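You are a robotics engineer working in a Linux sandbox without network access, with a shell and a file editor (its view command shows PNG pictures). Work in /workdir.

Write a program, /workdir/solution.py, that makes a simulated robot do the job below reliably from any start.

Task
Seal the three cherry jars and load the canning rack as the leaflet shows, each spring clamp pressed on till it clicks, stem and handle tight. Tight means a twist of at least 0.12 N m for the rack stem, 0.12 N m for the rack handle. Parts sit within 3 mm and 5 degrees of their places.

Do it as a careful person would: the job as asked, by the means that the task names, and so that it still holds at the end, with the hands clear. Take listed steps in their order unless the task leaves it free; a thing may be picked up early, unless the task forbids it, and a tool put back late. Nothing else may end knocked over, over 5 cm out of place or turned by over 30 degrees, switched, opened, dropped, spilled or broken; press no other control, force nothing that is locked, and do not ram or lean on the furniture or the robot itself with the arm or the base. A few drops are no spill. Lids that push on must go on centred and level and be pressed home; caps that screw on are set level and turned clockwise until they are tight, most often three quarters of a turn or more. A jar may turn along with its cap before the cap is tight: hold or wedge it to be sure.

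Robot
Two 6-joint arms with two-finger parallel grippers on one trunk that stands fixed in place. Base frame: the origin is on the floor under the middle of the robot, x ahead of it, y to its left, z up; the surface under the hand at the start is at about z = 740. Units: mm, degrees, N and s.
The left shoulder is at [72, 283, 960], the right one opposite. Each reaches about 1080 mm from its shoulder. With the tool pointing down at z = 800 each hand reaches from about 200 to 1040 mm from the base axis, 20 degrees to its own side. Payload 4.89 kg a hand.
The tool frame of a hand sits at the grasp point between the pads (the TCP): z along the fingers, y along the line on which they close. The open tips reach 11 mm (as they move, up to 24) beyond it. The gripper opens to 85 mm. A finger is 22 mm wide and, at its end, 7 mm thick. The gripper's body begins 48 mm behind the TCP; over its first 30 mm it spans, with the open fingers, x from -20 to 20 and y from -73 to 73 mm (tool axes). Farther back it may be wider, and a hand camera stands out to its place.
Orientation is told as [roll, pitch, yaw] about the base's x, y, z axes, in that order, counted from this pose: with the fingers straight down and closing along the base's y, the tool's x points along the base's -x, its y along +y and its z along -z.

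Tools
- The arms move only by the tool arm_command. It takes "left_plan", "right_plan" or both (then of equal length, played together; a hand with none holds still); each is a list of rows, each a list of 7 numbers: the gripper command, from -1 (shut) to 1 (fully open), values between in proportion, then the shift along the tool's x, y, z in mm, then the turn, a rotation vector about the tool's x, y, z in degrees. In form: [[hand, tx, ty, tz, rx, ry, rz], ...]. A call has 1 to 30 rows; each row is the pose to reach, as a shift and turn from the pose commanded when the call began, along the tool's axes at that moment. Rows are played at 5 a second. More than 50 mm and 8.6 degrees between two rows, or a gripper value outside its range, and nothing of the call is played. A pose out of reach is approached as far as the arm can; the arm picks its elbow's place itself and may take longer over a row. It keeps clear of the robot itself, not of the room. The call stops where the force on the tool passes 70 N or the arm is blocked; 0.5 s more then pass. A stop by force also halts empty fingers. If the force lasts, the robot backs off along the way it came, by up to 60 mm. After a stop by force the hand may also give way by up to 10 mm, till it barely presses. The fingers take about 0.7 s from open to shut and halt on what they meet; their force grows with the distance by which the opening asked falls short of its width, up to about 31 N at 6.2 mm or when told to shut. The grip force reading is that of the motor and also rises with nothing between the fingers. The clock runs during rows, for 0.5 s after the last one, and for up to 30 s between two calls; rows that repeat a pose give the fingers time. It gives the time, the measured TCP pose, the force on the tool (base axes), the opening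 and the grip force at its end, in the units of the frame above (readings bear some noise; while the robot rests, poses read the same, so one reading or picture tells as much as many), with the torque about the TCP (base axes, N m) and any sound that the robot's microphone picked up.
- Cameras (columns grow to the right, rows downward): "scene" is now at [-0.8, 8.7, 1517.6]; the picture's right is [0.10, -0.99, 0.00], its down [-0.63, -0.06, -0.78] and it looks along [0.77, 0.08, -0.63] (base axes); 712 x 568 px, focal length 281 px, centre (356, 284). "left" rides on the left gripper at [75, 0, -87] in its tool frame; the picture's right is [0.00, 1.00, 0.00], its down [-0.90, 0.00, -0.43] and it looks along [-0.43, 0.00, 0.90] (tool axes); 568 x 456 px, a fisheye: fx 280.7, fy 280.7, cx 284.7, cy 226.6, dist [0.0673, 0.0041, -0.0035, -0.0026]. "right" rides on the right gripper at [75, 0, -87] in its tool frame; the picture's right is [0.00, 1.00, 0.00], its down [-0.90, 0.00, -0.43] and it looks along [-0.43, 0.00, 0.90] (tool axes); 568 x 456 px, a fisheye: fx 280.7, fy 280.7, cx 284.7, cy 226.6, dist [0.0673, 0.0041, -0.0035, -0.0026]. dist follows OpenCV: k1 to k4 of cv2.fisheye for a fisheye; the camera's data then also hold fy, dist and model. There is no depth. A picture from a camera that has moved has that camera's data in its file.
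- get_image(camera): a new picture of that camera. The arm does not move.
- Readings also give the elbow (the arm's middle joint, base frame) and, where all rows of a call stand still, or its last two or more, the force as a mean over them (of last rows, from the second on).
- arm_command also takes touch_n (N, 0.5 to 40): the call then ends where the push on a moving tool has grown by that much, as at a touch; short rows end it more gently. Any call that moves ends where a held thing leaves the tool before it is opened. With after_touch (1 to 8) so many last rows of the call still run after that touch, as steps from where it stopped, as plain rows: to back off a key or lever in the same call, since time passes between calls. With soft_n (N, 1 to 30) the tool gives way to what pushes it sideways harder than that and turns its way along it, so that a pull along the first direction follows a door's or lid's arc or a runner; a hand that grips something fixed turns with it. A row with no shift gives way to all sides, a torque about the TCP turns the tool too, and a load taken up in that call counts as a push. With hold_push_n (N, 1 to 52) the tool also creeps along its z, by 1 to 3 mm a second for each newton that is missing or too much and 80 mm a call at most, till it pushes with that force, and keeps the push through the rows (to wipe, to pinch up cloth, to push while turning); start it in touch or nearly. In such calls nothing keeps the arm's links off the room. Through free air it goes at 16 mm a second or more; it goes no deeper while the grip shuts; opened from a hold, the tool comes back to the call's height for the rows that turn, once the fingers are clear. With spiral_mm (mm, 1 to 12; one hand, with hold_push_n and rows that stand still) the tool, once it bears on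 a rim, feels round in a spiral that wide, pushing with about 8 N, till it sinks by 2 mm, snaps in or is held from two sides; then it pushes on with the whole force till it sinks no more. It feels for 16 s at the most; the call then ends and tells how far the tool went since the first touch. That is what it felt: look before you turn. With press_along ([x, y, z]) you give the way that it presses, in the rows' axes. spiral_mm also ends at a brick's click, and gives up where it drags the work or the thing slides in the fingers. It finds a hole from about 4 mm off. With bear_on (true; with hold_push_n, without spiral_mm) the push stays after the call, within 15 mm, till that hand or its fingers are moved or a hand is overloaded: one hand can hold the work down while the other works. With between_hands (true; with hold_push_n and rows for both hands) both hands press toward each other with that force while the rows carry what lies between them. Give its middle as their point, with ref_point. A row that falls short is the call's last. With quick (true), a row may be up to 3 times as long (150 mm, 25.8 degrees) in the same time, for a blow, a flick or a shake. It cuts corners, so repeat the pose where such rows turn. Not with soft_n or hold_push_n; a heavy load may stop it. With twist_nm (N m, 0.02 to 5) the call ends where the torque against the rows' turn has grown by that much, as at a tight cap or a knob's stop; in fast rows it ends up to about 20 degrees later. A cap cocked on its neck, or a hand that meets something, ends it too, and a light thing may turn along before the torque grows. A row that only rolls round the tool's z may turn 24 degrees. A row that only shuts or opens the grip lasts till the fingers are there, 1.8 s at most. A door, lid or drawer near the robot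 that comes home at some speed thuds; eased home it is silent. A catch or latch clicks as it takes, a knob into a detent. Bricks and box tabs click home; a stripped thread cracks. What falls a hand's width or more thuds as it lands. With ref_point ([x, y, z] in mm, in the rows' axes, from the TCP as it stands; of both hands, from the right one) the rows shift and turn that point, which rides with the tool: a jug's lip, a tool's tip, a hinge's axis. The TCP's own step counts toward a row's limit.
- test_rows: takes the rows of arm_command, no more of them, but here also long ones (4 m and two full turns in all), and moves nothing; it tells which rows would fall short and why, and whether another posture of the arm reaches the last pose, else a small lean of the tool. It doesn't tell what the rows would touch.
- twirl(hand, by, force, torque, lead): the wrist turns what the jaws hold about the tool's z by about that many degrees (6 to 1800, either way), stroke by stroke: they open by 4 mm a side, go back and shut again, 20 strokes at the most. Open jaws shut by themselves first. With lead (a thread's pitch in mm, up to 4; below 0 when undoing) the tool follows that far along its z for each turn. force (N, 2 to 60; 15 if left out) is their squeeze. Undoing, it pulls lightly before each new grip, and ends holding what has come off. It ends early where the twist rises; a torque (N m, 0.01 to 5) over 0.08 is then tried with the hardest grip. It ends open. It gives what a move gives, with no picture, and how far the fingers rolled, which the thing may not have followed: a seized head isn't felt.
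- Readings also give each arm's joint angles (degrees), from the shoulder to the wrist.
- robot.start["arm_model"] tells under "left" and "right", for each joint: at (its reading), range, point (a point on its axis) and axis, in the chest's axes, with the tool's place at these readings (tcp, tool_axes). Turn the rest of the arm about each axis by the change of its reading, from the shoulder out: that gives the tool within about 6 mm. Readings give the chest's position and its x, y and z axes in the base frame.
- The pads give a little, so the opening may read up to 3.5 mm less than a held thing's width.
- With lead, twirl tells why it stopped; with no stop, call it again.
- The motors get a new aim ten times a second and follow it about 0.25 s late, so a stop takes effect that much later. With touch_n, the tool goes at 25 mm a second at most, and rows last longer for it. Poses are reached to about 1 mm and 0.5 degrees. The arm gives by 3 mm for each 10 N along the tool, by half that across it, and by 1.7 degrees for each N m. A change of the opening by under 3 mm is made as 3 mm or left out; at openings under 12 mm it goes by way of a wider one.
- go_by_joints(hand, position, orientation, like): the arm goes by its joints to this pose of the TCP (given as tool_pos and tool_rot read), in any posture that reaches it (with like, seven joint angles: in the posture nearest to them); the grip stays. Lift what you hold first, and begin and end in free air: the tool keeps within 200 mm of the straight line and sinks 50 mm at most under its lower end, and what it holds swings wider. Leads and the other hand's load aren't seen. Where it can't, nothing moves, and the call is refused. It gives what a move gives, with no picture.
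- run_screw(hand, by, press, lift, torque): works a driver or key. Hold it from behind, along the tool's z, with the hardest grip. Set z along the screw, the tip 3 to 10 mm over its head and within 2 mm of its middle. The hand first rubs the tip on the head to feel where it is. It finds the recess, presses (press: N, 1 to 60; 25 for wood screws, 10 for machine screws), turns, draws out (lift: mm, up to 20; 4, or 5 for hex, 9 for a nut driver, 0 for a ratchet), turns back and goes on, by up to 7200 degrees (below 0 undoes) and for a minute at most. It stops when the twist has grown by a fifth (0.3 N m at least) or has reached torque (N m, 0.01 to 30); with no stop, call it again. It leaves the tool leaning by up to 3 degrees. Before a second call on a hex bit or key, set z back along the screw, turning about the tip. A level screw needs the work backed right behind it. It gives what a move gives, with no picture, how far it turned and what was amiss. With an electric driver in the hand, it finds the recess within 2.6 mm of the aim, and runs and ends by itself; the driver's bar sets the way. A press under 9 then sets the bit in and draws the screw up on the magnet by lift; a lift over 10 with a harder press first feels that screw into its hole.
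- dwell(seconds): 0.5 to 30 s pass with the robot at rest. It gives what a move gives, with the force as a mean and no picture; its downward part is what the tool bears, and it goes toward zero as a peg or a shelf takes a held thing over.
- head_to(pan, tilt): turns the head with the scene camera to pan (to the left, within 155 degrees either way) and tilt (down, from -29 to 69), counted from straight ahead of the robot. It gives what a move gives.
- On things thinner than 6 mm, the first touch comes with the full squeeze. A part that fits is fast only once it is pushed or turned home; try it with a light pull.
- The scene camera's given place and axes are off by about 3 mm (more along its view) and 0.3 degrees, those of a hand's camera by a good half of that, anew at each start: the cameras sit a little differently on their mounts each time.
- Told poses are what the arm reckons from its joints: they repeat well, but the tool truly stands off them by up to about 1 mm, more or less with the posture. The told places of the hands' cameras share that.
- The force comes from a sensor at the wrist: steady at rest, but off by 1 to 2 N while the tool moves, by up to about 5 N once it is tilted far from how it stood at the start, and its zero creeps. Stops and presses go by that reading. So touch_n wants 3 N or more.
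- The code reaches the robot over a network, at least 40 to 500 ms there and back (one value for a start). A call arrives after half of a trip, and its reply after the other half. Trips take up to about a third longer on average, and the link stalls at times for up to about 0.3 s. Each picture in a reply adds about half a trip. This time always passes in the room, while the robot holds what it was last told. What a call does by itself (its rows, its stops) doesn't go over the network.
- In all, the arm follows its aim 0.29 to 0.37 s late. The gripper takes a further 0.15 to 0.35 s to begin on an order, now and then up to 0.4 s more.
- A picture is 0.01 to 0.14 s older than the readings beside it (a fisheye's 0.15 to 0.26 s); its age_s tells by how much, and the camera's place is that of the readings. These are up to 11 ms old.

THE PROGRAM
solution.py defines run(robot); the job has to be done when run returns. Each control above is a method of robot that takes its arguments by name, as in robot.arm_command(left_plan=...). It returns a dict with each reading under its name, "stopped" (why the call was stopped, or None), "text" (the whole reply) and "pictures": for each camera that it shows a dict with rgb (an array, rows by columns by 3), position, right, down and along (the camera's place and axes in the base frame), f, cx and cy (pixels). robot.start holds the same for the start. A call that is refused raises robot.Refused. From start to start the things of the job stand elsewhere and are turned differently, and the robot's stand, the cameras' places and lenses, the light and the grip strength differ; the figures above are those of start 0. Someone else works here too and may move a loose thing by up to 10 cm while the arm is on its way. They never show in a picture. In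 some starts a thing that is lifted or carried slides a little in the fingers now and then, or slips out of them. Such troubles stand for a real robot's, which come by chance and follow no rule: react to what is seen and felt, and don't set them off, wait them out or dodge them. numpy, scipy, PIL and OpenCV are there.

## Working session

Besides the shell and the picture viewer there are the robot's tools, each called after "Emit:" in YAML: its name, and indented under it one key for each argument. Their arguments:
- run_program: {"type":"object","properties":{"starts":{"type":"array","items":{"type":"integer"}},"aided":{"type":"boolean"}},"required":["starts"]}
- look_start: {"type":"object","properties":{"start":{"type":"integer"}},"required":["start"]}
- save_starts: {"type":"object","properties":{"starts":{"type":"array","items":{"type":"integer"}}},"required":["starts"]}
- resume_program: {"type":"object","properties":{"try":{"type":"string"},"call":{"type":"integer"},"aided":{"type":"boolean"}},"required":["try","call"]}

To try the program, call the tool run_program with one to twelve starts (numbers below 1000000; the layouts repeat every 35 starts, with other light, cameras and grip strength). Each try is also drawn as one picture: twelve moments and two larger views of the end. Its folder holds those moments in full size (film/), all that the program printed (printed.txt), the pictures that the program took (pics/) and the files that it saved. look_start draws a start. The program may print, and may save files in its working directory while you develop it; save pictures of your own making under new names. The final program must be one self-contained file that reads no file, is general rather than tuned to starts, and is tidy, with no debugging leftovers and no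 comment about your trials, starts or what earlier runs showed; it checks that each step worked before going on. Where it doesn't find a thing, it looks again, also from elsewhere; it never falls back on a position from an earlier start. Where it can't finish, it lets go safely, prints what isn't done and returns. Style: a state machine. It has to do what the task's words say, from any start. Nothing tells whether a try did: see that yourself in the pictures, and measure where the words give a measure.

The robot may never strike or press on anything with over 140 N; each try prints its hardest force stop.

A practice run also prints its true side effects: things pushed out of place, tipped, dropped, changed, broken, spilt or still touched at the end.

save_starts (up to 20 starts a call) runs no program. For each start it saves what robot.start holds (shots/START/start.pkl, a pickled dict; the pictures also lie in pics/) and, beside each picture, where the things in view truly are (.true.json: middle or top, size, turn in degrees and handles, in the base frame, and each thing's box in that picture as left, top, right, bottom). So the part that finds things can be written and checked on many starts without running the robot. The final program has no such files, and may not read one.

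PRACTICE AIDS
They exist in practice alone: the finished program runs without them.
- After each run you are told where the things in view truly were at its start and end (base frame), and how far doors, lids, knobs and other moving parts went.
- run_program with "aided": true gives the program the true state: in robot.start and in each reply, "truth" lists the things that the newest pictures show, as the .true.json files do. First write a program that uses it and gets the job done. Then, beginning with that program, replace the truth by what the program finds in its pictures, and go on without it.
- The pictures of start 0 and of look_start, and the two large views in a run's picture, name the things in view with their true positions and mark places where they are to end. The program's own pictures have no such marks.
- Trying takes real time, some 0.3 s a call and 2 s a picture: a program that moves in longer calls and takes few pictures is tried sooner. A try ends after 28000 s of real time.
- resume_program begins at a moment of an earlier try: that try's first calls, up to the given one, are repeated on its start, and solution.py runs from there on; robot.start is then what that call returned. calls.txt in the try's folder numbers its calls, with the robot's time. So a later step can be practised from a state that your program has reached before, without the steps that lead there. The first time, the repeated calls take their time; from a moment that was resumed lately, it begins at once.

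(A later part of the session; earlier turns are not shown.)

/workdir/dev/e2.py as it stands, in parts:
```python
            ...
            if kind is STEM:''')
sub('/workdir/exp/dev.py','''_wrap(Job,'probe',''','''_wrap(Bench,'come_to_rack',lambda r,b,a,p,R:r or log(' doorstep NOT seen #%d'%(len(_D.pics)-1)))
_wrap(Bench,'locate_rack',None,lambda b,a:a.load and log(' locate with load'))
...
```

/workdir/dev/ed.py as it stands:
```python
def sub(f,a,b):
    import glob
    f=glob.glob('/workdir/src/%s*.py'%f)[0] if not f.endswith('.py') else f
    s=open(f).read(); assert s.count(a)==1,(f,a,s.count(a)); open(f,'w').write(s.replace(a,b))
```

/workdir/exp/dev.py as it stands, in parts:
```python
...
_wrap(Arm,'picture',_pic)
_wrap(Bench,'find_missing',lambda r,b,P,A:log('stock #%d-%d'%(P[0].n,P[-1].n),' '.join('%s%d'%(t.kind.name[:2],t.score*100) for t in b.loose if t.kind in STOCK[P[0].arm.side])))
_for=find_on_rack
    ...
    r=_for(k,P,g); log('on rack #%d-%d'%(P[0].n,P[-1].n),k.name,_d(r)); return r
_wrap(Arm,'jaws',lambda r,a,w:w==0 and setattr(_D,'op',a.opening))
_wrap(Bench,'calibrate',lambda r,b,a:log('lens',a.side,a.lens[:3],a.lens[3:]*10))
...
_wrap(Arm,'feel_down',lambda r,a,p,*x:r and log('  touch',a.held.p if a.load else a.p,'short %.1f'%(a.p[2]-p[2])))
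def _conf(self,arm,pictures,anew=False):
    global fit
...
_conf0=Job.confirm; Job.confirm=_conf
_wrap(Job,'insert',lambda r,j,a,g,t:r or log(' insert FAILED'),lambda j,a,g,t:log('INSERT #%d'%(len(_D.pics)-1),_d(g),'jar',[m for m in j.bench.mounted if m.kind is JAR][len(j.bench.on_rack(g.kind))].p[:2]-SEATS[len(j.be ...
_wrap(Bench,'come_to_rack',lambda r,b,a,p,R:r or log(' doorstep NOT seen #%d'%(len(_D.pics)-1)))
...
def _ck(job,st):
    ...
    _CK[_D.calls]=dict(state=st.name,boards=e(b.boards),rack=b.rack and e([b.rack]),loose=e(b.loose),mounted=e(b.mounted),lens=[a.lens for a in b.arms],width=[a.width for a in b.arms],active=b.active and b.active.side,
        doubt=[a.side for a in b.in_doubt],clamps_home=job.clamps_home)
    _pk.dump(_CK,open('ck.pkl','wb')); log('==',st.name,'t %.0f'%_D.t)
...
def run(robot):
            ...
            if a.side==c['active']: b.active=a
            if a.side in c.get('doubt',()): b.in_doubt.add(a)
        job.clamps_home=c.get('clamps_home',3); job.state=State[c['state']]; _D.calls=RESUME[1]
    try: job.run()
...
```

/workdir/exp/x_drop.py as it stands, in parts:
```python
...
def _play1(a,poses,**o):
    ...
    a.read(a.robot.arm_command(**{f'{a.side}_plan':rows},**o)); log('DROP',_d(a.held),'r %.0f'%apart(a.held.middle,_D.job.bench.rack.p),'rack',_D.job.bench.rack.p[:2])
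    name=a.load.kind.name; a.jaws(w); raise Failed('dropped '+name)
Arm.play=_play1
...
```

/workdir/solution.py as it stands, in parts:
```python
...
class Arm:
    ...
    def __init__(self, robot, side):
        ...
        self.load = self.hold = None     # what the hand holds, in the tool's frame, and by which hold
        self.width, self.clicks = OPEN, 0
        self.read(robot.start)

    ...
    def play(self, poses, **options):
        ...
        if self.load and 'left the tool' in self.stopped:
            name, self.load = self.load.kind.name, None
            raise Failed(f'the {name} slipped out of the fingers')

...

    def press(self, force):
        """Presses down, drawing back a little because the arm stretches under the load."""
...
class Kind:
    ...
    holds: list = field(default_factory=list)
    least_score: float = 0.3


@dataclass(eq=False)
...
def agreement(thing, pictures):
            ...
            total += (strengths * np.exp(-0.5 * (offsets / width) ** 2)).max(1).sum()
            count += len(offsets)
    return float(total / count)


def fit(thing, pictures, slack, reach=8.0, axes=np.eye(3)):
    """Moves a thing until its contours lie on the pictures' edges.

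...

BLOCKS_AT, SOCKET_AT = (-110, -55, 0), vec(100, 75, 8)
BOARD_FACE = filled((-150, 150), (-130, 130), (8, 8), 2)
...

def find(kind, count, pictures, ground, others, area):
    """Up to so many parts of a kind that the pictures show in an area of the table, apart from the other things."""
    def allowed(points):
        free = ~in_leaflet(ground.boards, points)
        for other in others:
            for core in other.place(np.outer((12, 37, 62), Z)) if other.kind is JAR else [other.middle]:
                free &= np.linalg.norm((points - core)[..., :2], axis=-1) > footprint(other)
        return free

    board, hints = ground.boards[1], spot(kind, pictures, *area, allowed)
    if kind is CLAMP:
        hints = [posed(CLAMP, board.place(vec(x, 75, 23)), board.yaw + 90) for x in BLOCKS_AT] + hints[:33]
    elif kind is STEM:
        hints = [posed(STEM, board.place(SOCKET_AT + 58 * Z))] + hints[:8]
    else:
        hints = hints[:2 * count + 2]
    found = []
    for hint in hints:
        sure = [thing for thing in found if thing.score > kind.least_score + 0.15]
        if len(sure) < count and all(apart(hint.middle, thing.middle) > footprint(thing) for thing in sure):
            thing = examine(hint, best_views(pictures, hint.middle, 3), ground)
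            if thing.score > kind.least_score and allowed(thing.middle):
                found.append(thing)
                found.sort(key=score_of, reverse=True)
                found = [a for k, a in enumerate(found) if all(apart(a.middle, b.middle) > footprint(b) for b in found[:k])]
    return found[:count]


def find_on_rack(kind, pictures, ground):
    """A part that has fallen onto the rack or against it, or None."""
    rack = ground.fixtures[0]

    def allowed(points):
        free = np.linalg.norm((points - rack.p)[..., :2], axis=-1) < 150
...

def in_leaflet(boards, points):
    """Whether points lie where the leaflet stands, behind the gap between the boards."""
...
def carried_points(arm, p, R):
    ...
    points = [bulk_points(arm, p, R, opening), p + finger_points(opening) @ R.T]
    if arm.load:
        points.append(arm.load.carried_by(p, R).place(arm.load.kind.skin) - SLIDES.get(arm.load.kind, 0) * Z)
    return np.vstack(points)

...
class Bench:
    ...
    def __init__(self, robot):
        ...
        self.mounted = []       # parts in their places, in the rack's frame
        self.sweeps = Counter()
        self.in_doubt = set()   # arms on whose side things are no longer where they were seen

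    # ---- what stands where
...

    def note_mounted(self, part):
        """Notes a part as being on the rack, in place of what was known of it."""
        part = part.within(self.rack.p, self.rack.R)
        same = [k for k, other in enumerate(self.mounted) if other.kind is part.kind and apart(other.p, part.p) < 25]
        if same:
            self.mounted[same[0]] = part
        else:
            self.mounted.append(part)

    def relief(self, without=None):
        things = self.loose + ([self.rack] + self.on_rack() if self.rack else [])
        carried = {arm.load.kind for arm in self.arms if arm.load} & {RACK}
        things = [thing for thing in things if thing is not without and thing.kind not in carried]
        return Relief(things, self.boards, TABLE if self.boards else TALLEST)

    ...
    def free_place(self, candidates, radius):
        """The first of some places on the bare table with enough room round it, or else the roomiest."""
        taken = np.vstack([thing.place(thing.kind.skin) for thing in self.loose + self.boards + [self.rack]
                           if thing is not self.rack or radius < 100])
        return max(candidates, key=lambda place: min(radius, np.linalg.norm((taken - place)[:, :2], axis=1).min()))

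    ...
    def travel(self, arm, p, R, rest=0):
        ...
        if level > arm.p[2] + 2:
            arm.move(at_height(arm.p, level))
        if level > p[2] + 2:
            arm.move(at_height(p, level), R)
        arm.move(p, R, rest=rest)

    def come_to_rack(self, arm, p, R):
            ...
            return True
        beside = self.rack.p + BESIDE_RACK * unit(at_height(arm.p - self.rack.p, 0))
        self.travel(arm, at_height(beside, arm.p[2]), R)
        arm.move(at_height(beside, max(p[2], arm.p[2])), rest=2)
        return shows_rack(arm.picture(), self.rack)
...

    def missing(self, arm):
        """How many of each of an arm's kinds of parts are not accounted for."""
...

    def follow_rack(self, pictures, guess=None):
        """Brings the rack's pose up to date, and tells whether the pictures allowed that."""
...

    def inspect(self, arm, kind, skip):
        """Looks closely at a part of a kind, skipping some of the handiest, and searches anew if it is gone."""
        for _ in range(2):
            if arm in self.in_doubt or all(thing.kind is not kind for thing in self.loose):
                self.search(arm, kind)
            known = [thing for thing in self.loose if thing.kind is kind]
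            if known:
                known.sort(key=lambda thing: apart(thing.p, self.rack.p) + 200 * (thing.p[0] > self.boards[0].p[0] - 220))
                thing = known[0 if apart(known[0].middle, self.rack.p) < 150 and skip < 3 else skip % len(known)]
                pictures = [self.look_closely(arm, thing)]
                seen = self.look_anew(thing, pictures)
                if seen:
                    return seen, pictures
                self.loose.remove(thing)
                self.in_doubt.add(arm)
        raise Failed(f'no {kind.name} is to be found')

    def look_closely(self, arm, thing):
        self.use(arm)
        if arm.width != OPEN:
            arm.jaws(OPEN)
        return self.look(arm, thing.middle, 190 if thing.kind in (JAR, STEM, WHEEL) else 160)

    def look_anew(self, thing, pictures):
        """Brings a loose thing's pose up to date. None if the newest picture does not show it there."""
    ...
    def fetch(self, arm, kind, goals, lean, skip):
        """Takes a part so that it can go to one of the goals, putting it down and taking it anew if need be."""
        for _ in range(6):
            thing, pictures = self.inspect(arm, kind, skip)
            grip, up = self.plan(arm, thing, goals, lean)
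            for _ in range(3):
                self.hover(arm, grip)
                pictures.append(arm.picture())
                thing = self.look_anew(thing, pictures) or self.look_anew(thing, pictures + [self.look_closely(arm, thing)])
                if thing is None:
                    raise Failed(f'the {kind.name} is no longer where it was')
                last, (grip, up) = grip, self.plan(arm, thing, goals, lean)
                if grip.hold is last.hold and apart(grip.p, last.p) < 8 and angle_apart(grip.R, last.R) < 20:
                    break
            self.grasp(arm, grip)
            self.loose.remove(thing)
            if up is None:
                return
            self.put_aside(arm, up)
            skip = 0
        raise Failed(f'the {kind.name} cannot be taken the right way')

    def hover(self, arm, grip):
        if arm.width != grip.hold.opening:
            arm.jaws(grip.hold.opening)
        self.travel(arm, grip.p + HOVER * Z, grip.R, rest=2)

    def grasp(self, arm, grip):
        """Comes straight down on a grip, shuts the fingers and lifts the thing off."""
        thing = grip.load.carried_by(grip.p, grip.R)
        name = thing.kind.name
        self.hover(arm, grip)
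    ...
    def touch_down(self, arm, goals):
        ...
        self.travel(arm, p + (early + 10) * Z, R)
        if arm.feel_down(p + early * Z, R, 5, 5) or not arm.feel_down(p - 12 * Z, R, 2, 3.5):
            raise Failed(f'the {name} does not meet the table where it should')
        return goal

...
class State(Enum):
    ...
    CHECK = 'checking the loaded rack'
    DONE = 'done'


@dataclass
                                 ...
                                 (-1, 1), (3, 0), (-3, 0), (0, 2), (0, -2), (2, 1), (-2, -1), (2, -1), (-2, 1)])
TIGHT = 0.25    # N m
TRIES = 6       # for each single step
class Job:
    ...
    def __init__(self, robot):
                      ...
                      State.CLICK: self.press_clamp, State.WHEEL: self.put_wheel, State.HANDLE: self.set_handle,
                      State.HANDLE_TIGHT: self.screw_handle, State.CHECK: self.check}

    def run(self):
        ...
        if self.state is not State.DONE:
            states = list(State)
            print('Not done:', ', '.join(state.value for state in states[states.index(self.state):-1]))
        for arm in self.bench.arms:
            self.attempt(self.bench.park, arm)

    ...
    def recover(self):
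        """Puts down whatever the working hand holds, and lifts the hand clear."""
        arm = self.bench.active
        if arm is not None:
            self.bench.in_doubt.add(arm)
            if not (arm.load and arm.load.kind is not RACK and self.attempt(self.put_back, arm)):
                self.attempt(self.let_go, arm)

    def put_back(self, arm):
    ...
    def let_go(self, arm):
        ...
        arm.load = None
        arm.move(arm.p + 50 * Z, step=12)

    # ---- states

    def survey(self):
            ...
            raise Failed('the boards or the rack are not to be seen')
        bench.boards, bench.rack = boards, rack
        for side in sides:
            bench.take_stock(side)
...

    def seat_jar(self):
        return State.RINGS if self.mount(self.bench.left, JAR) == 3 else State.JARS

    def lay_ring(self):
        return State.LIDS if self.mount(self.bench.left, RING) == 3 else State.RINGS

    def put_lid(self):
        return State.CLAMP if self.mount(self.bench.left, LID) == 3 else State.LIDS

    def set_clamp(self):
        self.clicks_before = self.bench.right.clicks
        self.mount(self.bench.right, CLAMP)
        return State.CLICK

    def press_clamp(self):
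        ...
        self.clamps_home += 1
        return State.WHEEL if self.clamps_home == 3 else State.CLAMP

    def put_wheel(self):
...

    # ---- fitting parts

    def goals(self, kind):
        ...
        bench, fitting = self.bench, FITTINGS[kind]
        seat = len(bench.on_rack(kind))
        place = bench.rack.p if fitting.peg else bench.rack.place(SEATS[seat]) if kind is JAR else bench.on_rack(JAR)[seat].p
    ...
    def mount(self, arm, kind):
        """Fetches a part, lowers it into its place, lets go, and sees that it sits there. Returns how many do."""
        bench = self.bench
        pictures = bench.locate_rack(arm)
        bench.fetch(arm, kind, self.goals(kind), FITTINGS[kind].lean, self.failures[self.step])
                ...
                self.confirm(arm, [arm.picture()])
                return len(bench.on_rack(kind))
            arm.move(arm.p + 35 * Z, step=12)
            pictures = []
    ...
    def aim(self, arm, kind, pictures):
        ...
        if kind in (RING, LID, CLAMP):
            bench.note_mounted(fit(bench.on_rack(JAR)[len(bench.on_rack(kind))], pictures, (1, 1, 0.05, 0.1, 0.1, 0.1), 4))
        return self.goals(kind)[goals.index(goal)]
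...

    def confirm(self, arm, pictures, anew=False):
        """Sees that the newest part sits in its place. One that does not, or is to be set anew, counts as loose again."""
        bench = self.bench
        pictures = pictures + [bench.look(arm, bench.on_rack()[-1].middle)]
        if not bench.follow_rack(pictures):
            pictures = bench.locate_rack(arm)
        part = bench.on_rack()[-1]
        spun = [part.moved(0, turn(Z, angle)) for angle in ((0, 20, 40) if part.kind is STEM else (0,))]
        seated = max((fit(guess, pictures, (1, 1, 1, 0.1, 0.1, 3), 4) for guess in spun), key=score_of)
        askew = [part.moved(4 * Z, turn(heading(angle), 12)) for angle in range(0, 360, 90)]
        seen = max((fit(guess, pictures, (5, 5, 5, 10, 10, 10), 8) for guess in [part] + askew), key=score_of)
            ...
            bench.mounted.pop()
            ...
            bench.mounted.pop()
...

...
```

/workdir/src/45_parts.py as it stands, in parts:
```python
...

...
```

View /workdir/v/a.png

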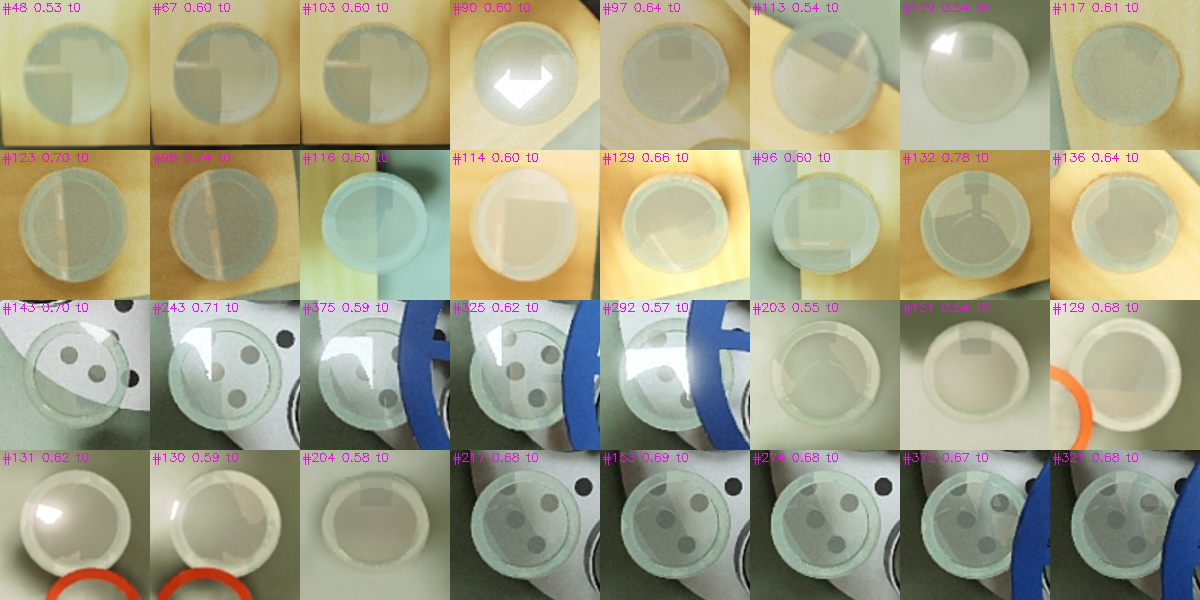

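```bash
cd /workdir/dev && cat > e5.py <<'E'
from ed import sub
def cut(f,a,b,new):
    import glob
    f=glob.glob('/workdir/src/%s*.py'%f)[0]; s=open(f).read(); assert s.count(a)==1,a
    i=s.index(a); j=s.index(b,i); open(f,'w').write(s[:i]+new+s[j:])
# ---- lids hide red and orange
sub('40','''    least_score: float = 0.3
''','''    least_score: float = 0.3
    pale: np.ndarray = None     # points at which neither red nor orange can show
''')
sub('40','''            count += len(offsets)
    return float(total / count)
''','''            count += len(offsets)
    if thing.kind.pale is not None:
        colours = [picture.colours(picture.project(thing.place(thing.kind.pale))[None]) for picture in pictures]
        total *= max(0, 1 - 4 * np.mean(log_ratio(np.vstack(colours), 0, 1) > 0.45))
    return float(total / count)
''')
sub('45','''    return Kind('lid', contours, solid((25, 0), (28, 0), (28, 11), (0, 11)), 6 * Z, holds, 0.35)''',
'''    skin = solid((25, 0), (28, 0), (28, 11), (0, 11))
    return Kind('lid', contours, skin, 6 * Z, holds, 0.35, pale=lathe((8, 8), (16, 8), (24, 8)))''')
# ---- find
cut('55','def find(kind','def in_leaflet','''def find(kind, count, pictures, ground, others, area):
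    """What the pictures show of so many parts of a kind in an area, apart from the other things; likeliest first."""
    board, rack = ground.boards[1], ground.fixtures[0]

    def allowed(points):
        free = ~in_leaflet(ground.boards, points) & (points[..., 0] > board.p[0] - BOARDS_FROM_EDGE + 15)
        for other in others:
            for core in other.place(np.outer((12, 37, 62), Z)) if other.kind is JAR else [other.middle]:
                free &= np.linalg.norm((points - core)[..., :2], axis=-1) > footprint(other)
        return free

    hints = spot(kind, pictures, *area, allowed)
    if kind is CLAMP:
        hints = [posed(CLAMP, board.place(vec(x, 75, 23)), board.yaw + 90) for x in BLOCKS_AT] + hints[:33]
    elif kind is STEM:
        hints = [posed(STEM, board.place(SOCKET_AT + 58 * Z))] + hints[:8]
    else:
        hints = hints[:2 * count + 3]
    if rack not in others and np.all(np.clip(rack.p[:2], area[0][:2], area[1][:2]) == rack.p[:2]):
        hints += spot(kind, pictures, rack.p - 130, rack.p + 130, allowed, lift=75)[:5]
    found = []
    for hint in hints:
        sure = [thing for thing in found if thing.score > kind.least_score + 0.15]
        if len(sure) < count and all(apart(hint.middle, thing.middle) > footprint(thing) for thing in sure):
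            thing = examine(hint, best_views(pictures, hint.middle, 3), ground)
            if thing.score > 0.9 * kind.least_score and allowed(thing.middle):
                found.append(thing)
                found.sort(key=score_of, reverse=True)
                found = [a for k, a in enumerate(found) if all(apart(a.middle, b.middle) > footprint(b) for b in found[:k])]
    return found


''')
sub('45','BLOCKS_AT, SOCKET_AT =','BOARDS_FROM_EDGE = 430      # from the boards\' middles to the table\'s near edge\nBLOCKS_AT, SOCKET_AT =')
sub('20','''        self.width, self.clicks = OPEN, 0
''','''        self.lost = None                 # where it last lost a part from its fingers or from sight
        self.width, self.clicks = OPEN, 0
''')
sub('20','''            name, self.load = self.load.kind.name, None
''','''            name, self.lost, self.load = self.load.kind.name, self.held.middle, None
''')
# ---- bench
sub('70','''        self.in_doubt = set()   # arms on whose side things are no longer where they were seen
''','''        self.blocked = []       # places where something was in the way of putting a part down
''')
sub('70','''    def relief(self''','''    def forget(self, arm, thing):
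        """Counts a part as missing, so that it is looked for anew, first of all where it was."""
        self.loose = [other for other in self.loose
                      if other.kind is not thing.kind or apart(other.middle, thing.middle) > footprint(thing)]
        arm.lost = thing.middle

    def missing(self, arm, kind):
        """How many parts of a kind are not accounted for."""
        return STOCK[arm.side][kind] - sum(thing.kind is kind for thing in self.mounted + self.loose)

    def relief(self''')
sub('70','''        taken = np.vstack([thing.place(thing.kind.skin) for thing in self.loose + self.boards + [self.rack]
                           if thing is not self.rack or radius < 100])
''','''        taken = np.vstack([thing.place(thing.kind.skin) for thing in self.loose + self.boards + [self.rack]
                           if thing is not self.rack or radius < 100] + self.blocked)
''')
sub('70','''            arm.move(at_height(arm.p, level))
        if level > p[2] + 2:
            arm.move(at_height(p, level), R)
''','''            arm.move(arm.within_reach(at_height(arm.p, level), arm.R))
        if level > p[2] + 2:
            arm.move(arm.within_reach(at_height(p, level), R), R)
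''')
sub('70','''        beside = self.rack.p + BESIDE_RACK * unit(at_height(arm.p - self.rack.p, 0))
        self.travel(arm, at_height(beside, arm.p[2]), R)
''','''        inward = unit(at_height(self.rack.p - arm.p, 0))
        beside = self.rack.p - BESIDE_RACK * inward
        turned = (turn(Z, angle) @ R for angle in sorted(range(-180, 180, 10), key=abs))
        seeing = (Q for Q in turned if angle_between(at_height(Q[:, 0], 0), inward) < 118)
        R = next((Q for Q in seeing if arm.reaches(at_height(beside, p[2]), Q, 6)), R)
        self.travel(arm, at_height(beside, arm.p[2]), R)
''')
cut('70','''    def missing(self, arm):''','''    def follow_rack''','''    def look_round(self, arm, point, radius, count, distance):
        """Pictures from round about a point, taken from other places each time."""
        self.use(arm)
        arm.jaws(OPEN)
        self.rounds += 1
        return [self.look(arm, point + offset, distance) for offset in circle(radius, 0, count, 37 * self.rounds)]

    def side_of(self, arm):
        x, y, _ = self.boards[arm is self.right].p
        ys = sorted((y + 280 * arm.sign, y - 400 * arm.sign))
        return vec(x - 370, ys[0]), vec(x + 275, ys[1])

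    def take_stock(self, pictures):
        """Finds the parts on one arm's side."""
        arm = pictures[0].arm
        for kind, count in STOCK[arm.side].items():
            found = find(kind, count, pictures, self.ground(), self.loose + [self.rack], self.side_of(arm))
            self.loose += [thing for thing in found[:count] if thing.score > kind.least_score]

    def search(self, arm, kind):
        """Looks for missing parts: where one was lost, over the arm's side of the table, and round the rack."""
        distance = 200 if kind in (RING, LID, CLAMP) else 250
        lost, arm.lost = arm.lost, None
        if lost is not None:
            lost = at_height(lost, TABLE)
            self.pick_out(kind, self.look_round(arm, lost, 55, 4, distance), (lost - 170, lost + 170))
        if self.missing(arm, kind):
            self.pick_out(kind, self.sweep(arm), self.side_of(arm))
        if self.missing(arm, kind):
            self.pick_out(kind, self.look_round(arm, self.rack.p, 110, 6, distance + 20), (self.rack.p - 330, self.rack.p + 330))

    def pick_out(self, kind, pictures, area):
        """Notes those missing parts that the pictures show and two closer looks bear out."""
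        arm = pictures[0].arm
        count = self.missing(arm, kind)
        for thing in find(kind, count, pictures, self.ground(), self.loose + self.on_rack(kind), area)[:count + 2]:
            if self.missing(arm, kind):
                self.loose.append(thing)
                closer = [self.look_closely(arm, thing), self.look_closely(arm, thing, 45 * arm.R[:, 1])]
                seen = self.look_anew(thing, closer)
                if seen is None or seen.score < kind.least_score:
                    self.loose.pop()

''')
sub('70','self.sweeps = Counter()','self.sweeps, self.rounds = Counter(), 0')
cut('70','''    def inspect(self''','''    def look_anew''','''    def inspect(self, arm, kind, skip):
        """Looks closely at a part of a kind, skipping some of the handiest, and searches anew if it is gone."""
        for _ in range(3):
            known = [thing for thing in self.loose if thing.kind is kind]
            if not known:
                break
            known.sort(key=lambda thing: apart(thing.p, self.rack.p) + 200 * (thing.p[0] > self.boards[0].p[0] - 220))
            thing = known[0 if apart(known[0].middle, self.rack.p) < 150 and skip < 3 else skip % len(known)]
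            pictures = [self.look_closely(arm, thing)]
            seen = self.look_anew(thing, pictures)
            if seen:
                return seen, pictures
            self.forget(arm, thing)
            self.search(arm, kind)
        raise Failed(f'no {kind.name} is to be found')

    def look_closely(self, arm, thing, aside=0.0):
        self.use(arm)
        if arm.width != OPEN:
            arm.jaws(OPEN)
        return self.look(arm, thing.middle + aside, 190 if thing.kind in (JAR, STEM, WHEEL) else 160)

''')
cut('70','''        for _ in range(6):
            thing, pictures = self.inspect''','''    def hover''','''        for _ in range(6):
            thing, pictures = self.inspect(arm, kind, skip)
            try:
                up = self.take(arm, thing, pictures, goals, lean)
            finally:
                self.forget(arm, thing)
            if up is None:
                return
            self.put_aside(arm, up)
            skip = 0
        raise Failed(f'the {kind.name} cannot be taken the right way')

    def take(self, arm, thing, pictures, goals, lean):
        """Hovers over a thing until a new picture leaves the plan as it is, and takes it. Returns the plan's direction."""
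        name = thing.kind.name
        grip, up = self.plan(arm, thing, goals, lean)
        for _ in range(3):
            self.hover(arm, grip)
            pictures.append(arm.picture())
            thing = self.look_anew(thing, pictures) or self.look_anew(thing, pictures + [self.look_closely(arm, thing)])
            if thing is None:
                raise Failed(f'the {name} is no longer where it was')
            last, (grip, up) = grip, self.plan(arm, thing, goals, lean)
            if grip.hold is last.hold and apart(grip.p, last.p) < 8 and angle_apart(grip.R, last.R) < 20:
                break
        self.grasp(arm, grip)
        return up

''')
sub('70','''        self.loose = [other for other in self.loose
                      if other.kind is not thing.kind or apart(other.middle, thing.middle) > footprint(thing)]
''','''        same = [other for other in self.loose if other.kind is thing.kind]
        self.loose.remove(min(same, key=lambda other: apart(other.middle, thing.middle)))
''')
sub('70','''or not arm.feel_down(p - 12 * Z, R, 2, 3.5):
            raise''','''or not arm.feel_down(p - 12 * Z, R, 2, 3.5):
            self.blocked.append(goal.middle)
            raise''')
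# ---- job
sub('80','''    DONE = 'done'
''','''    DONE = 'done'
    REVIEW = 'looking the rack over after a mishap'
''')
sub('80','''TIGHT = 0.25''','''LOADING = {State.JARS: (JAR, 3), State.RINGS: (RING, 3), State.LIDS: (LID, 3), State.CLAMP: (CLAMP, 3),
           State.WHEEL: (WHEEL, 1), State.HANDLE: (HANDLE, 1)}
COVERS = {RING: LID, LID: CLAMP, WHEEL: HANDLE}     # parts that lie loose until another holds them down
TIGHT = 0.25''')
sub('80','''State.CHECK: self.check}''','''State.CHECK: self.check, State.REVIEW: self.review}''')
sub('80','''            states = list(State)
            print('Not done:', ', '.join(state.value for state in states[states.index(self.state):-1]))
''','''            states = list(State)
            first = self.next_load() if self.state is State.REVIEW else self.state
            print('Not done:', ', '.join(state.value for state in states[states.index(first):states.index(State.DONE)]))
''')
sub('80','''        if arm is not None:
            self.bench.in_doubt.add(arm)
            if not (arm.load and arm.load.kind is not RACK and self.attempt(self.put_back, arm)):
                self.attempt(self.let_go, arm)
''','''        if arm and not (arm.load and arm.load.kind is not RACK and self.attempt(self.put_back, arm)):
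            self.attempt(self.let_go, arm)
        if self.state in LOADING and self.uncovered():
            self.state = State.REVIEW
''')
sub('80','''        """Puts down whatever the working hand holds, and lifts the hand clear."""''','''        """Puts down whatever the working hand holds, lifts the hand clear, and has the rack looked over."""''')
sub('80','''        if arm.load:
            arm.feel_down(''','''        if arm.load:
            arm.lost = arm.held.middle
            arm.feel_down(''')
sub('80','''        arm.move(arm.p + 50 * Z, step=12)

    # ---- states
''','''        arm.move(arm.within_reach(arm.p + 50 * Z, arm.R), step=12)

    def next_load(self):
        """The first state whose parts are not all on the rack."""
        return next(state for state, (kind, count) in LOADING.items() if len(self.bench.on_rack(kind)) < count)

    def uncovered(self):
        """The parts on the rack that nothing holds down yet."""
        bench = self.bench
        return [part for kind, cover in COVERS.items() for part in bench.on_rack(kind)
                if all(apart(part.p, other.p) > 25 for other in bench.on_rack(cover))]

    # ---- states
''')
sub('80','''        bench.boards, bench.rack = boards, rack
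''','''        bench.boards, bench.rack, bench.loose = boards, rack, []
''')
cut('80','''    def seat_jar''','''    def set_clamp''','''    def seat_jar(self):
        self.mount(self.bench.left, JAR)
        return self.next_load()

    def lay_ring(self):
        self.mount(self.bench.left, RING)
        return self.next_load()

    def put_lid(self):
        self.mount(self.bench.left, LID)
        return self.next_load()

''')
sub('80','''        return State.WHEEL if self.clamps_home == 3 else State.CLAMP
''','''        return self.next_load()
''')
sub('80','''    # ---- fitting parts
''','''    def review(self):
        """Sees that nothing was knocked out of its place; what was, is put on anew."""
        bench, arm = self.bench, self.bench.active
        pictures = bench.look_round(arm, bench.rack.p, 45, 3, 250)
        if not bench.follow_rack(pictures):
            pictures = bench.locate_rack(arm)
        for part in self.uncovered():
            if not self.sits(arm, part, pictures):
                print(f'A {part.kind.name} has been knocked out of its place.')
        return self.next_load()

    # ---- fitting parts

    def next_seat(self, kind):
        """The number of the first seat that has no part of a kind."""
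        parts = self.bench.on_rack(kind)
        return next(k for k, seat in enumerate(self.bench.rack.place(SEATS)) if all(apart(part.p, seat) > 25 for part in parts))
''')
sub('80','seat = len(bench.on_rack(kind))','seat = self.next_seat(kind)')
sub('80','bench.on_rack(JAR)[len(bench.on_rack(kind))]','bench.on_rack(JAR)[self.next_seat(kind)]')
sub('80','''and sees that it sits there. Returns how many do."""
        bench = self.bench
''','''and sees that it sits there."""
        bench = self.bench
        if bench.missing(arm, kind):
            bench.search(arm, kind)
''')
sub('80','''                return len(bench.on_rack(kind))
''','''                return
''')
cut('80','''    def confirm(self''','''    def press(self''','''    def confirm(self, arm, pictures, anew=False):
        """Sees that the newest part sits in its place."""
        bench = self.bench
        pictures = pictures + [bench.look(arm, bench.on_rack()[-1].middle)]
        if not bench.follow_rack(pictures):
            pictures = bench.locate_rack(arm)
        part = bench.on_rack()[-1]
        if not self.sits(arm, part, pictures, anew):
            raise Failed(f'the {part.kind.name} does not sit right')

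    def sits(self, arm, part, pictures, anew=False):
        """Whether pictures show a part in its place. One that is not, or is to be set anew, counts as loose again."""
        bench = self.bench
        spun = [part.moved(0, turn(Z, angle)) for angle in ((0, 20, 40) if part.kind is STEM else (0,))]
        seated = max((fit(guess, pictures, (1, 1, 1, 0.1, 0.1, 3), 4) for guess in spun), key=score_of)
        askew = [part.moved(4 * Z, turn(heading(angle), 12)) for angle in range(0, 360, 90)]
        if part.kind in (RING, WHEEL):
            askew += [part.moved(0, turn(Z, angle)) for angle in (-24, -12, 12, 24)]
        seen = max((fit(guess, pictures, (5, 5, 5, 10, 10, 10), 8) for guess in [part] + askew), key=score_of)
        turned = abs(wrap(seen.yaw - part.yaw, 60 if part.kind is WHEEL else 360)) > 4 and part.kind in (RING, CLAMP, WHEEL)
        shifted_off = np.linalg.norm(seen.middle - part.middle) > 4 or seen.tilt > 7
        if max(seen.score, seated.score) < 0.85 * part.kind.least_score:
            arm.lost = part.middle
        elif anew or turned or shifted_off and seen.score > 1.15 * seated.score:
            bench.loose.append(seen)
        else:
            if part.kind is CLAMP:
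                bench.note_mounted(part.moved(0.5 * at_height(seated.p - part.p, 0)))
            elif part.kind is STEM:
                bench.note_mounted(Thing(STEM, part.p, seated.R))
            return True
        bench.note_unmounted(part)
        return False

''')
cut('70','''    def note_mounted''','''    def forget''','''    def note_mounted(self, part):
        """Notes a part as being on the rack, in place of what was known of it."""
        part = part.within(self.rack.p, self.rack.R)
        same = [k for k, other in enumerate(self.mounted) if other.kind is part.kind and apart(other.p, part.p) < 25]
        if same:
            self.mounted[same[0]] = part
        else:
            self.mounted.append(part)

    def note_unmounted(self, part):
        part = part.within(self.rack.p, self.rack.R)
        self.mounted = [other for other in self.mounted if other.kind is not part.kind or apart(other.p, part.p) > 25]

''')
# ---- dev logging
f='/workdir/exp/dev.py'; s=open(f).read()
a=s.index("_wrap(Bench,'find_missing'"); b=s.index("_wrap(Arm,'jaws'")
s=s[:a]+'''_fnd=find
def find(k,c,P,g,o,a):
    r=_fnd(k,c,P,g,o,a); log('find #%d-%d'%(P[0].n,P[-1].n),k.name,c,' '.join('%d@%d,%d,%d'%(t.score*100,*t.middle) for t in r[:5])); return r
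'''+s[b:]
a=s.index("def _conf("); b=s.index("_wrap(Job,'insert'")
s=s[:a]+'''def _sits(self,arm,g,pictures,anew=False):
    global fit
    old=fit; F=[]
    def f(*a,**k): F.append(old(*a,**k)); return F[-1]
    fit=f
    try: ok=_sits0(self,arm,g,pictures,anew)
    finally: fit=old
    n=3 if g.kind is STEM else 1; s=max(F[:n],key=score_of); r=max(F[n:],key=score_of)
    log(' confirm' if self.state is not State.REVIEW else ' review','#%d'%(len(_D.pics)-1),g.kind.name,'OK' if ok else 'BAD','seated %.2f'%s.score,s.p-g.p,'free %.2f'%r.score,r.middle-g.middle,'t%.0f dyaw %.0f'%(r.tilt,wrap(r.yaw-g.yaw)),'rack',self.bench.rack.p[:2],'%.0f'%self.bench.rack.yaw)
    return ok
_sits0=Job.sits; Job.sits=_sits
'''+s[b:]
s=s.replace("[len(j.bench.on_rack(g.kind))].p[:2]-SEATS[len(j.bench.on_rack(g.kind))]","[j.next_seat(g.kind)].p[:2]-SEATS[j.next_seat(g.kind)]")
s=s.replace("doubt=[a.side for a in b.in_doubt],","lost=[a.lost for a in b.arms],").replace("            if a.side in c.get('doubt',()): b.in_doubt.add(a)\n","")
s=s.replace("        job.clamps_home=c.get","        for a,l in zip(b.arms,c.get('lost',[None]*2)): a.lost=l\n        job.clamps_home=c.get")
open(f,'w').write(s)
sub('/workdir/exp/x_drop.py',"name=a.load.kind.name; a.jaws(w)","name=a.load.kind.name; a.lost=a.held.middle; a.jaws(w)")
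E
python3 e5.py && cd .. && ./mk.sh && grep -n "in_doubt\|find_missing\|find_on_rack" solution.py
```

```text
(no output)
```

```bash
cd /workdir; ls; wc -l src/*.py; cat mk.sh; ls runs | tail -5
```

```text
__pycache__
dev
exp
lg.sh
mk.sh
pics
runs
shots
solution.py
src
src_v1
src_v2
src_v3
start0
tab.py
v
   84 src/10_head.py
  137 src/20_arm.py
  122 src/30_camera.py
  234 src/40_fit.py
  118 src/45_parts.py
   88 src/50_rack.py
  296 src/55_find.py
  176 src/60_plan.py
  359 src/70_bench.py
  423 src/80_job.py
 2037 total
#!/bin/bash
# mk.sh [final | RUN CALL]
cd /workdir; if [ "$1" = final ]; then cat src/*.py > solution.py; else cat src/*.py exp/dev.py > solution.py; [ -n "$2" ] && sed -i "s/^RESUME=None/RESUME=('$1',$2)/" solution.py; fi; python3 -m py_compile solution.py
028_start91
028_start92
028_start93
028_start94
028_start95
```

```bash
cd /workdir; cat src/10_head.py src/20_arm.py
```

```text
"""Seal three cherry jars and load the canning rack.

Lengths are in mm, angles in degrees, forces in N, all in the robot's base frame.
"""
import math
from collections import Counter
from dataclasses import dataclass, field, replace
from enum import Enum
from functools import lru_cache
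from itertools import product

import cv2
import numpy as np
from scipy import ndimage
from scipy.optimize import least_squares, linprog
from scipy.spatial.transform import Rotation

# --------------------------------------------------------------------------- geometry

X, Y, Z = np.eye(3)
FINGERS_DOWN = np.diag([-1.0, 1.0, -1.0])


def vec(*values):
    return np.array(values, float)


def unit(v):
    return v / (np.linalg.norm(v, axis=-1, keepdims=True) + 1e-12)


def heading(angle):
    """The level unit vector at this angle from the base's x."""
    return vec(math.cos(math.radians(angle)), math.sin(math.radians(angle)), 0)


def bearing(v):
    return math.degrees(math.atan2(v[1], v[0]))


def wrap(angle, period=360):
    return (angle + period / 2) % period - period / 2


def at_height(p, z):
    return vec(p[0], p[1], z)


def apart(p, q):
    """The level distance between two points."""
    return math.hypot(p[0] - q[0], p[1] - q[1])


def turn(axis, angle):
    return Rotation.from_rotvec(np.asarray(axis, float) * angle, degrees=True).as_matrix()


def turn_vector(R):
    return Rotation.from_matrix(R).as_rotvec(degrees=True)


def angle_between(a, b):
    return math.degrees(math.acos(np.clip(unit(a) @ unit(b), -1, 1)))


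def angle_apart(R, Q):
    """The angle of the rotation between two orientations."""
    return math.degrees(math.acos(np.clip((np.sum(R * Q) - 1) / 2, -1, 1)))


def swing(a, b):
    """The shortest rotation that takes direction a to direction b."""
    return turn(unit(np.cross(a, b)), angle_between(a, b))


def tool_axes(yaw, lean=0.0, toward=0.0):
    """Fingers down at this yaw, then leant so that they point toward that bearing."""
    return turn(heading(toward - 90), lean) @ turn(Z, yaw) @ FINGERS_DOWN


class Failed(Exception):
    """A step did not work out; the state machine decides what to try next."""


# --------------------------------------------------------------------------- arms

CAMERA_ON_TOOL = vec(75, 0, -87)
ROLL_LIMIT = 172
OPEN = 85
STILL = np.zeros(3), np.zeros(3)


def tip_reach(opening):
    """How far the fingertips reach beyond the TCP."""
    return float(np.interp(opening, [0, 22, 40, 60, 75, 85], [24.3, 24, 22.3, 18.8, 14.6, 11]))


class Arm:
    """One arm: its kinematics, straight moves, gripper and camera."""

    def __init__(self, robot, side):
        self.robot, self.side = robot, side
        self.sign = 1 if side == 'left' else -1
        self.base = vec(60, 420 * self.sign, 960)
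        self.lens = np.zeros(6)
        self.load = self.hold = None     # what the hand holds, in the tool's frame, and by which hold
        self.lost = None                 # where it last lost a part from its fingers or from sight
        self.width, self.clicks = OPEN, 0
        self.read(robot.start)

    def read(self, reply):
        def value(name):
            return np.array(reply[f'{self.side}_{name}'], float)
        self.p = value('tool_pos')
        self.R = Rotation.from_euler('xyz', value('tool_rot'), degrees=True).as_matrix() @ FINGERS_DOWN
        self.force, self.moment = value('contact_force'), value('moment')
        self.opening, self.squeeze = float(value('opening')), float(value('finger_force'))
        self.stopped = reply.get('stopped') or ''
        self.clicks += 'snap' in reply.get('text', '').partition('heard')[2]

    def wrist(self, p, along):
        """The first wrist joint's place, the arm's span to it, and the axis of the second."""
        centre = p - 242 * along - self.base
        azimuth = bearing(centre) + self.sign * math.degrees(math.asin(min(1, 134 / math.hypot(*centre[:2]))))
        axis = unit(np.cross(along, heading(azimuth + 90)))
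        joint = centre - 100 * axis
        return joint + self.base, math.hypot(joint @ heading(azimuth), joint[2]), axis

    def roll(self, p, R):
        axis = self.wrist(p, R[:, 2])[2]
        return math.degrees(math.atan2(axis @ R[:, 1], -axis @ R[:, 0]))

    def with_roll(self, p, along, roll):
        axis = self.wrist(p, along)[2]
        return np.column_stack([-axis, np.cross(axis, along), along]) @ turn(Z, roll)

    def reaches(self, p, R, spare=0.0):
        joint, span, _ = self.wrist(p, R[:, 2])
        return (260 < span < 808 - spare and joint[2] > TABLE + 100
                and abs(self.roll(p, R)) < ROLL_LIMIT - spare / 4)

    def within_reach(self, p, R):
        """A point, drawn toward the arm's base as far as it takes for the tool to reach it."""
        inward = unit(at_height(self.base - p, 0))
        return next((q for q in p + np.outer(range(0, 150, 5), inward) if self.reaches(q, R)), p)

    def play(self, poses, **options):
        """Plays rows given as (shift, turn vector) in the tool's axes."""
        grip = float(np.clip(self.width / 42.5 - 1, -1, 1))
        rows = [[grip, *map(float, shift), *map(float, spin)] for shift, spin in poses]
        self.read(self.robot.arm_command(**{f'{self.side}_plan': rows}, **options))
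        if self.load and 'left the tool' in self.stopped:
            name, self.lost, self.load = self.load.kind.name, self.held.middle, None
            raise Failed(f'the {name} slipped out of the fingers')

    def line(self, start, end, step):
        """Poses along the straight line between two poses, on which the wrist rolls within its range."""
        rolls = self.roll(*start), self.roll(*end)
        tilt = turn_vector(swing(start[1][:, 2], end[1][:, 2]))
        count = max(1, math.ceil(np.linalg.norm(end[0] - start[0]) / step))
        while True:
            poses = [start]
            for t in np.arange(1, count + 1) / count:
                q = start[0] + t * (end[0] - start[0])
                poses.append((q, self.with_roll(q, turn(tilt, t) @ start[1][:, 2], np.interp(t, [0, 1], rolls))))
            widest = max(angle_apart(a[1], b[1]) for a, b in zip(poses, poses[1:]))
            if widest < 8.3:
                return poses[1:]
            count = math.ceil(count * widest / 8.2)

    def glide(self, p, R=None, step=45, rest=0, **options):
        """Goes straight to a pose. Returns False if a stop ended the move."""
        R = self.R if R is None else R
        for _ in range(8):
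            poses = self.line((self.p, self.R), (p, R), step)
            last = len(poses) <= 20
            poses = poses[:20] + [poses[-1]] * (rest if last else 0)
            self.play([(self.R.T @ (q - self.p), turn_vector(self.R.T @ Q)) for q, Q in poses], **options)
            if self.stopped:
                return False
            if np.linalg.norm(poses[-1][0] - self.p) > 25:
                break
            if last:
                return True
        raise Failed(f'the {self.side} arm does not reach {np.round(p)}')

    def move(self, p, R=None, **options):
        """Goes straight to a pose through free air."""
        if not self.glide(p, R, **options):
            raise Failed(f'the {self.side} arm was stopped: {self.stopped}')

    def line_up(self, p, R, tolerance=0.35):
        """Nudges the tool until it stands right over a point, as the joints stick a little."""
        for _ in range(10):
            if apart(self.p, p) < tolerance and angle_apart(self.R, R) < 0.7:
                break
            self.move(self.p + 0.7 * (p - self.p), R if angle_apart(self.R, R) > 0.5 else None)

    def feel_down(self, p, R, step=2.0, force=4.0):
        """Goes down to a pose, and tells whether a touch ended that."""
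        return not self.glide(p, R, step, touch_n=force)

    def press(self, force):
        """Presses down, drawing back a little because the arm stretches under the load."""
        back = -0.08 * force * unit(at_height(self.p - self.base, 0)) @ self.R
        self.play([(share * back, np.zeros(3)) for share in np.minimum(np.arange(1, 13) / 5, 1)], hold_push_n=force)

    def jaws(self, width):
        self.width = width
        if width > 0:
            self.load = None
        self.play([STILL] * 2)

    def picture(self):
        return Picture(self.robot.get_image(camera=self.side)['pictures'][self.side], self)

    @property
    def held(self):
        return self.load.carried_by(self.p, self.R)
```

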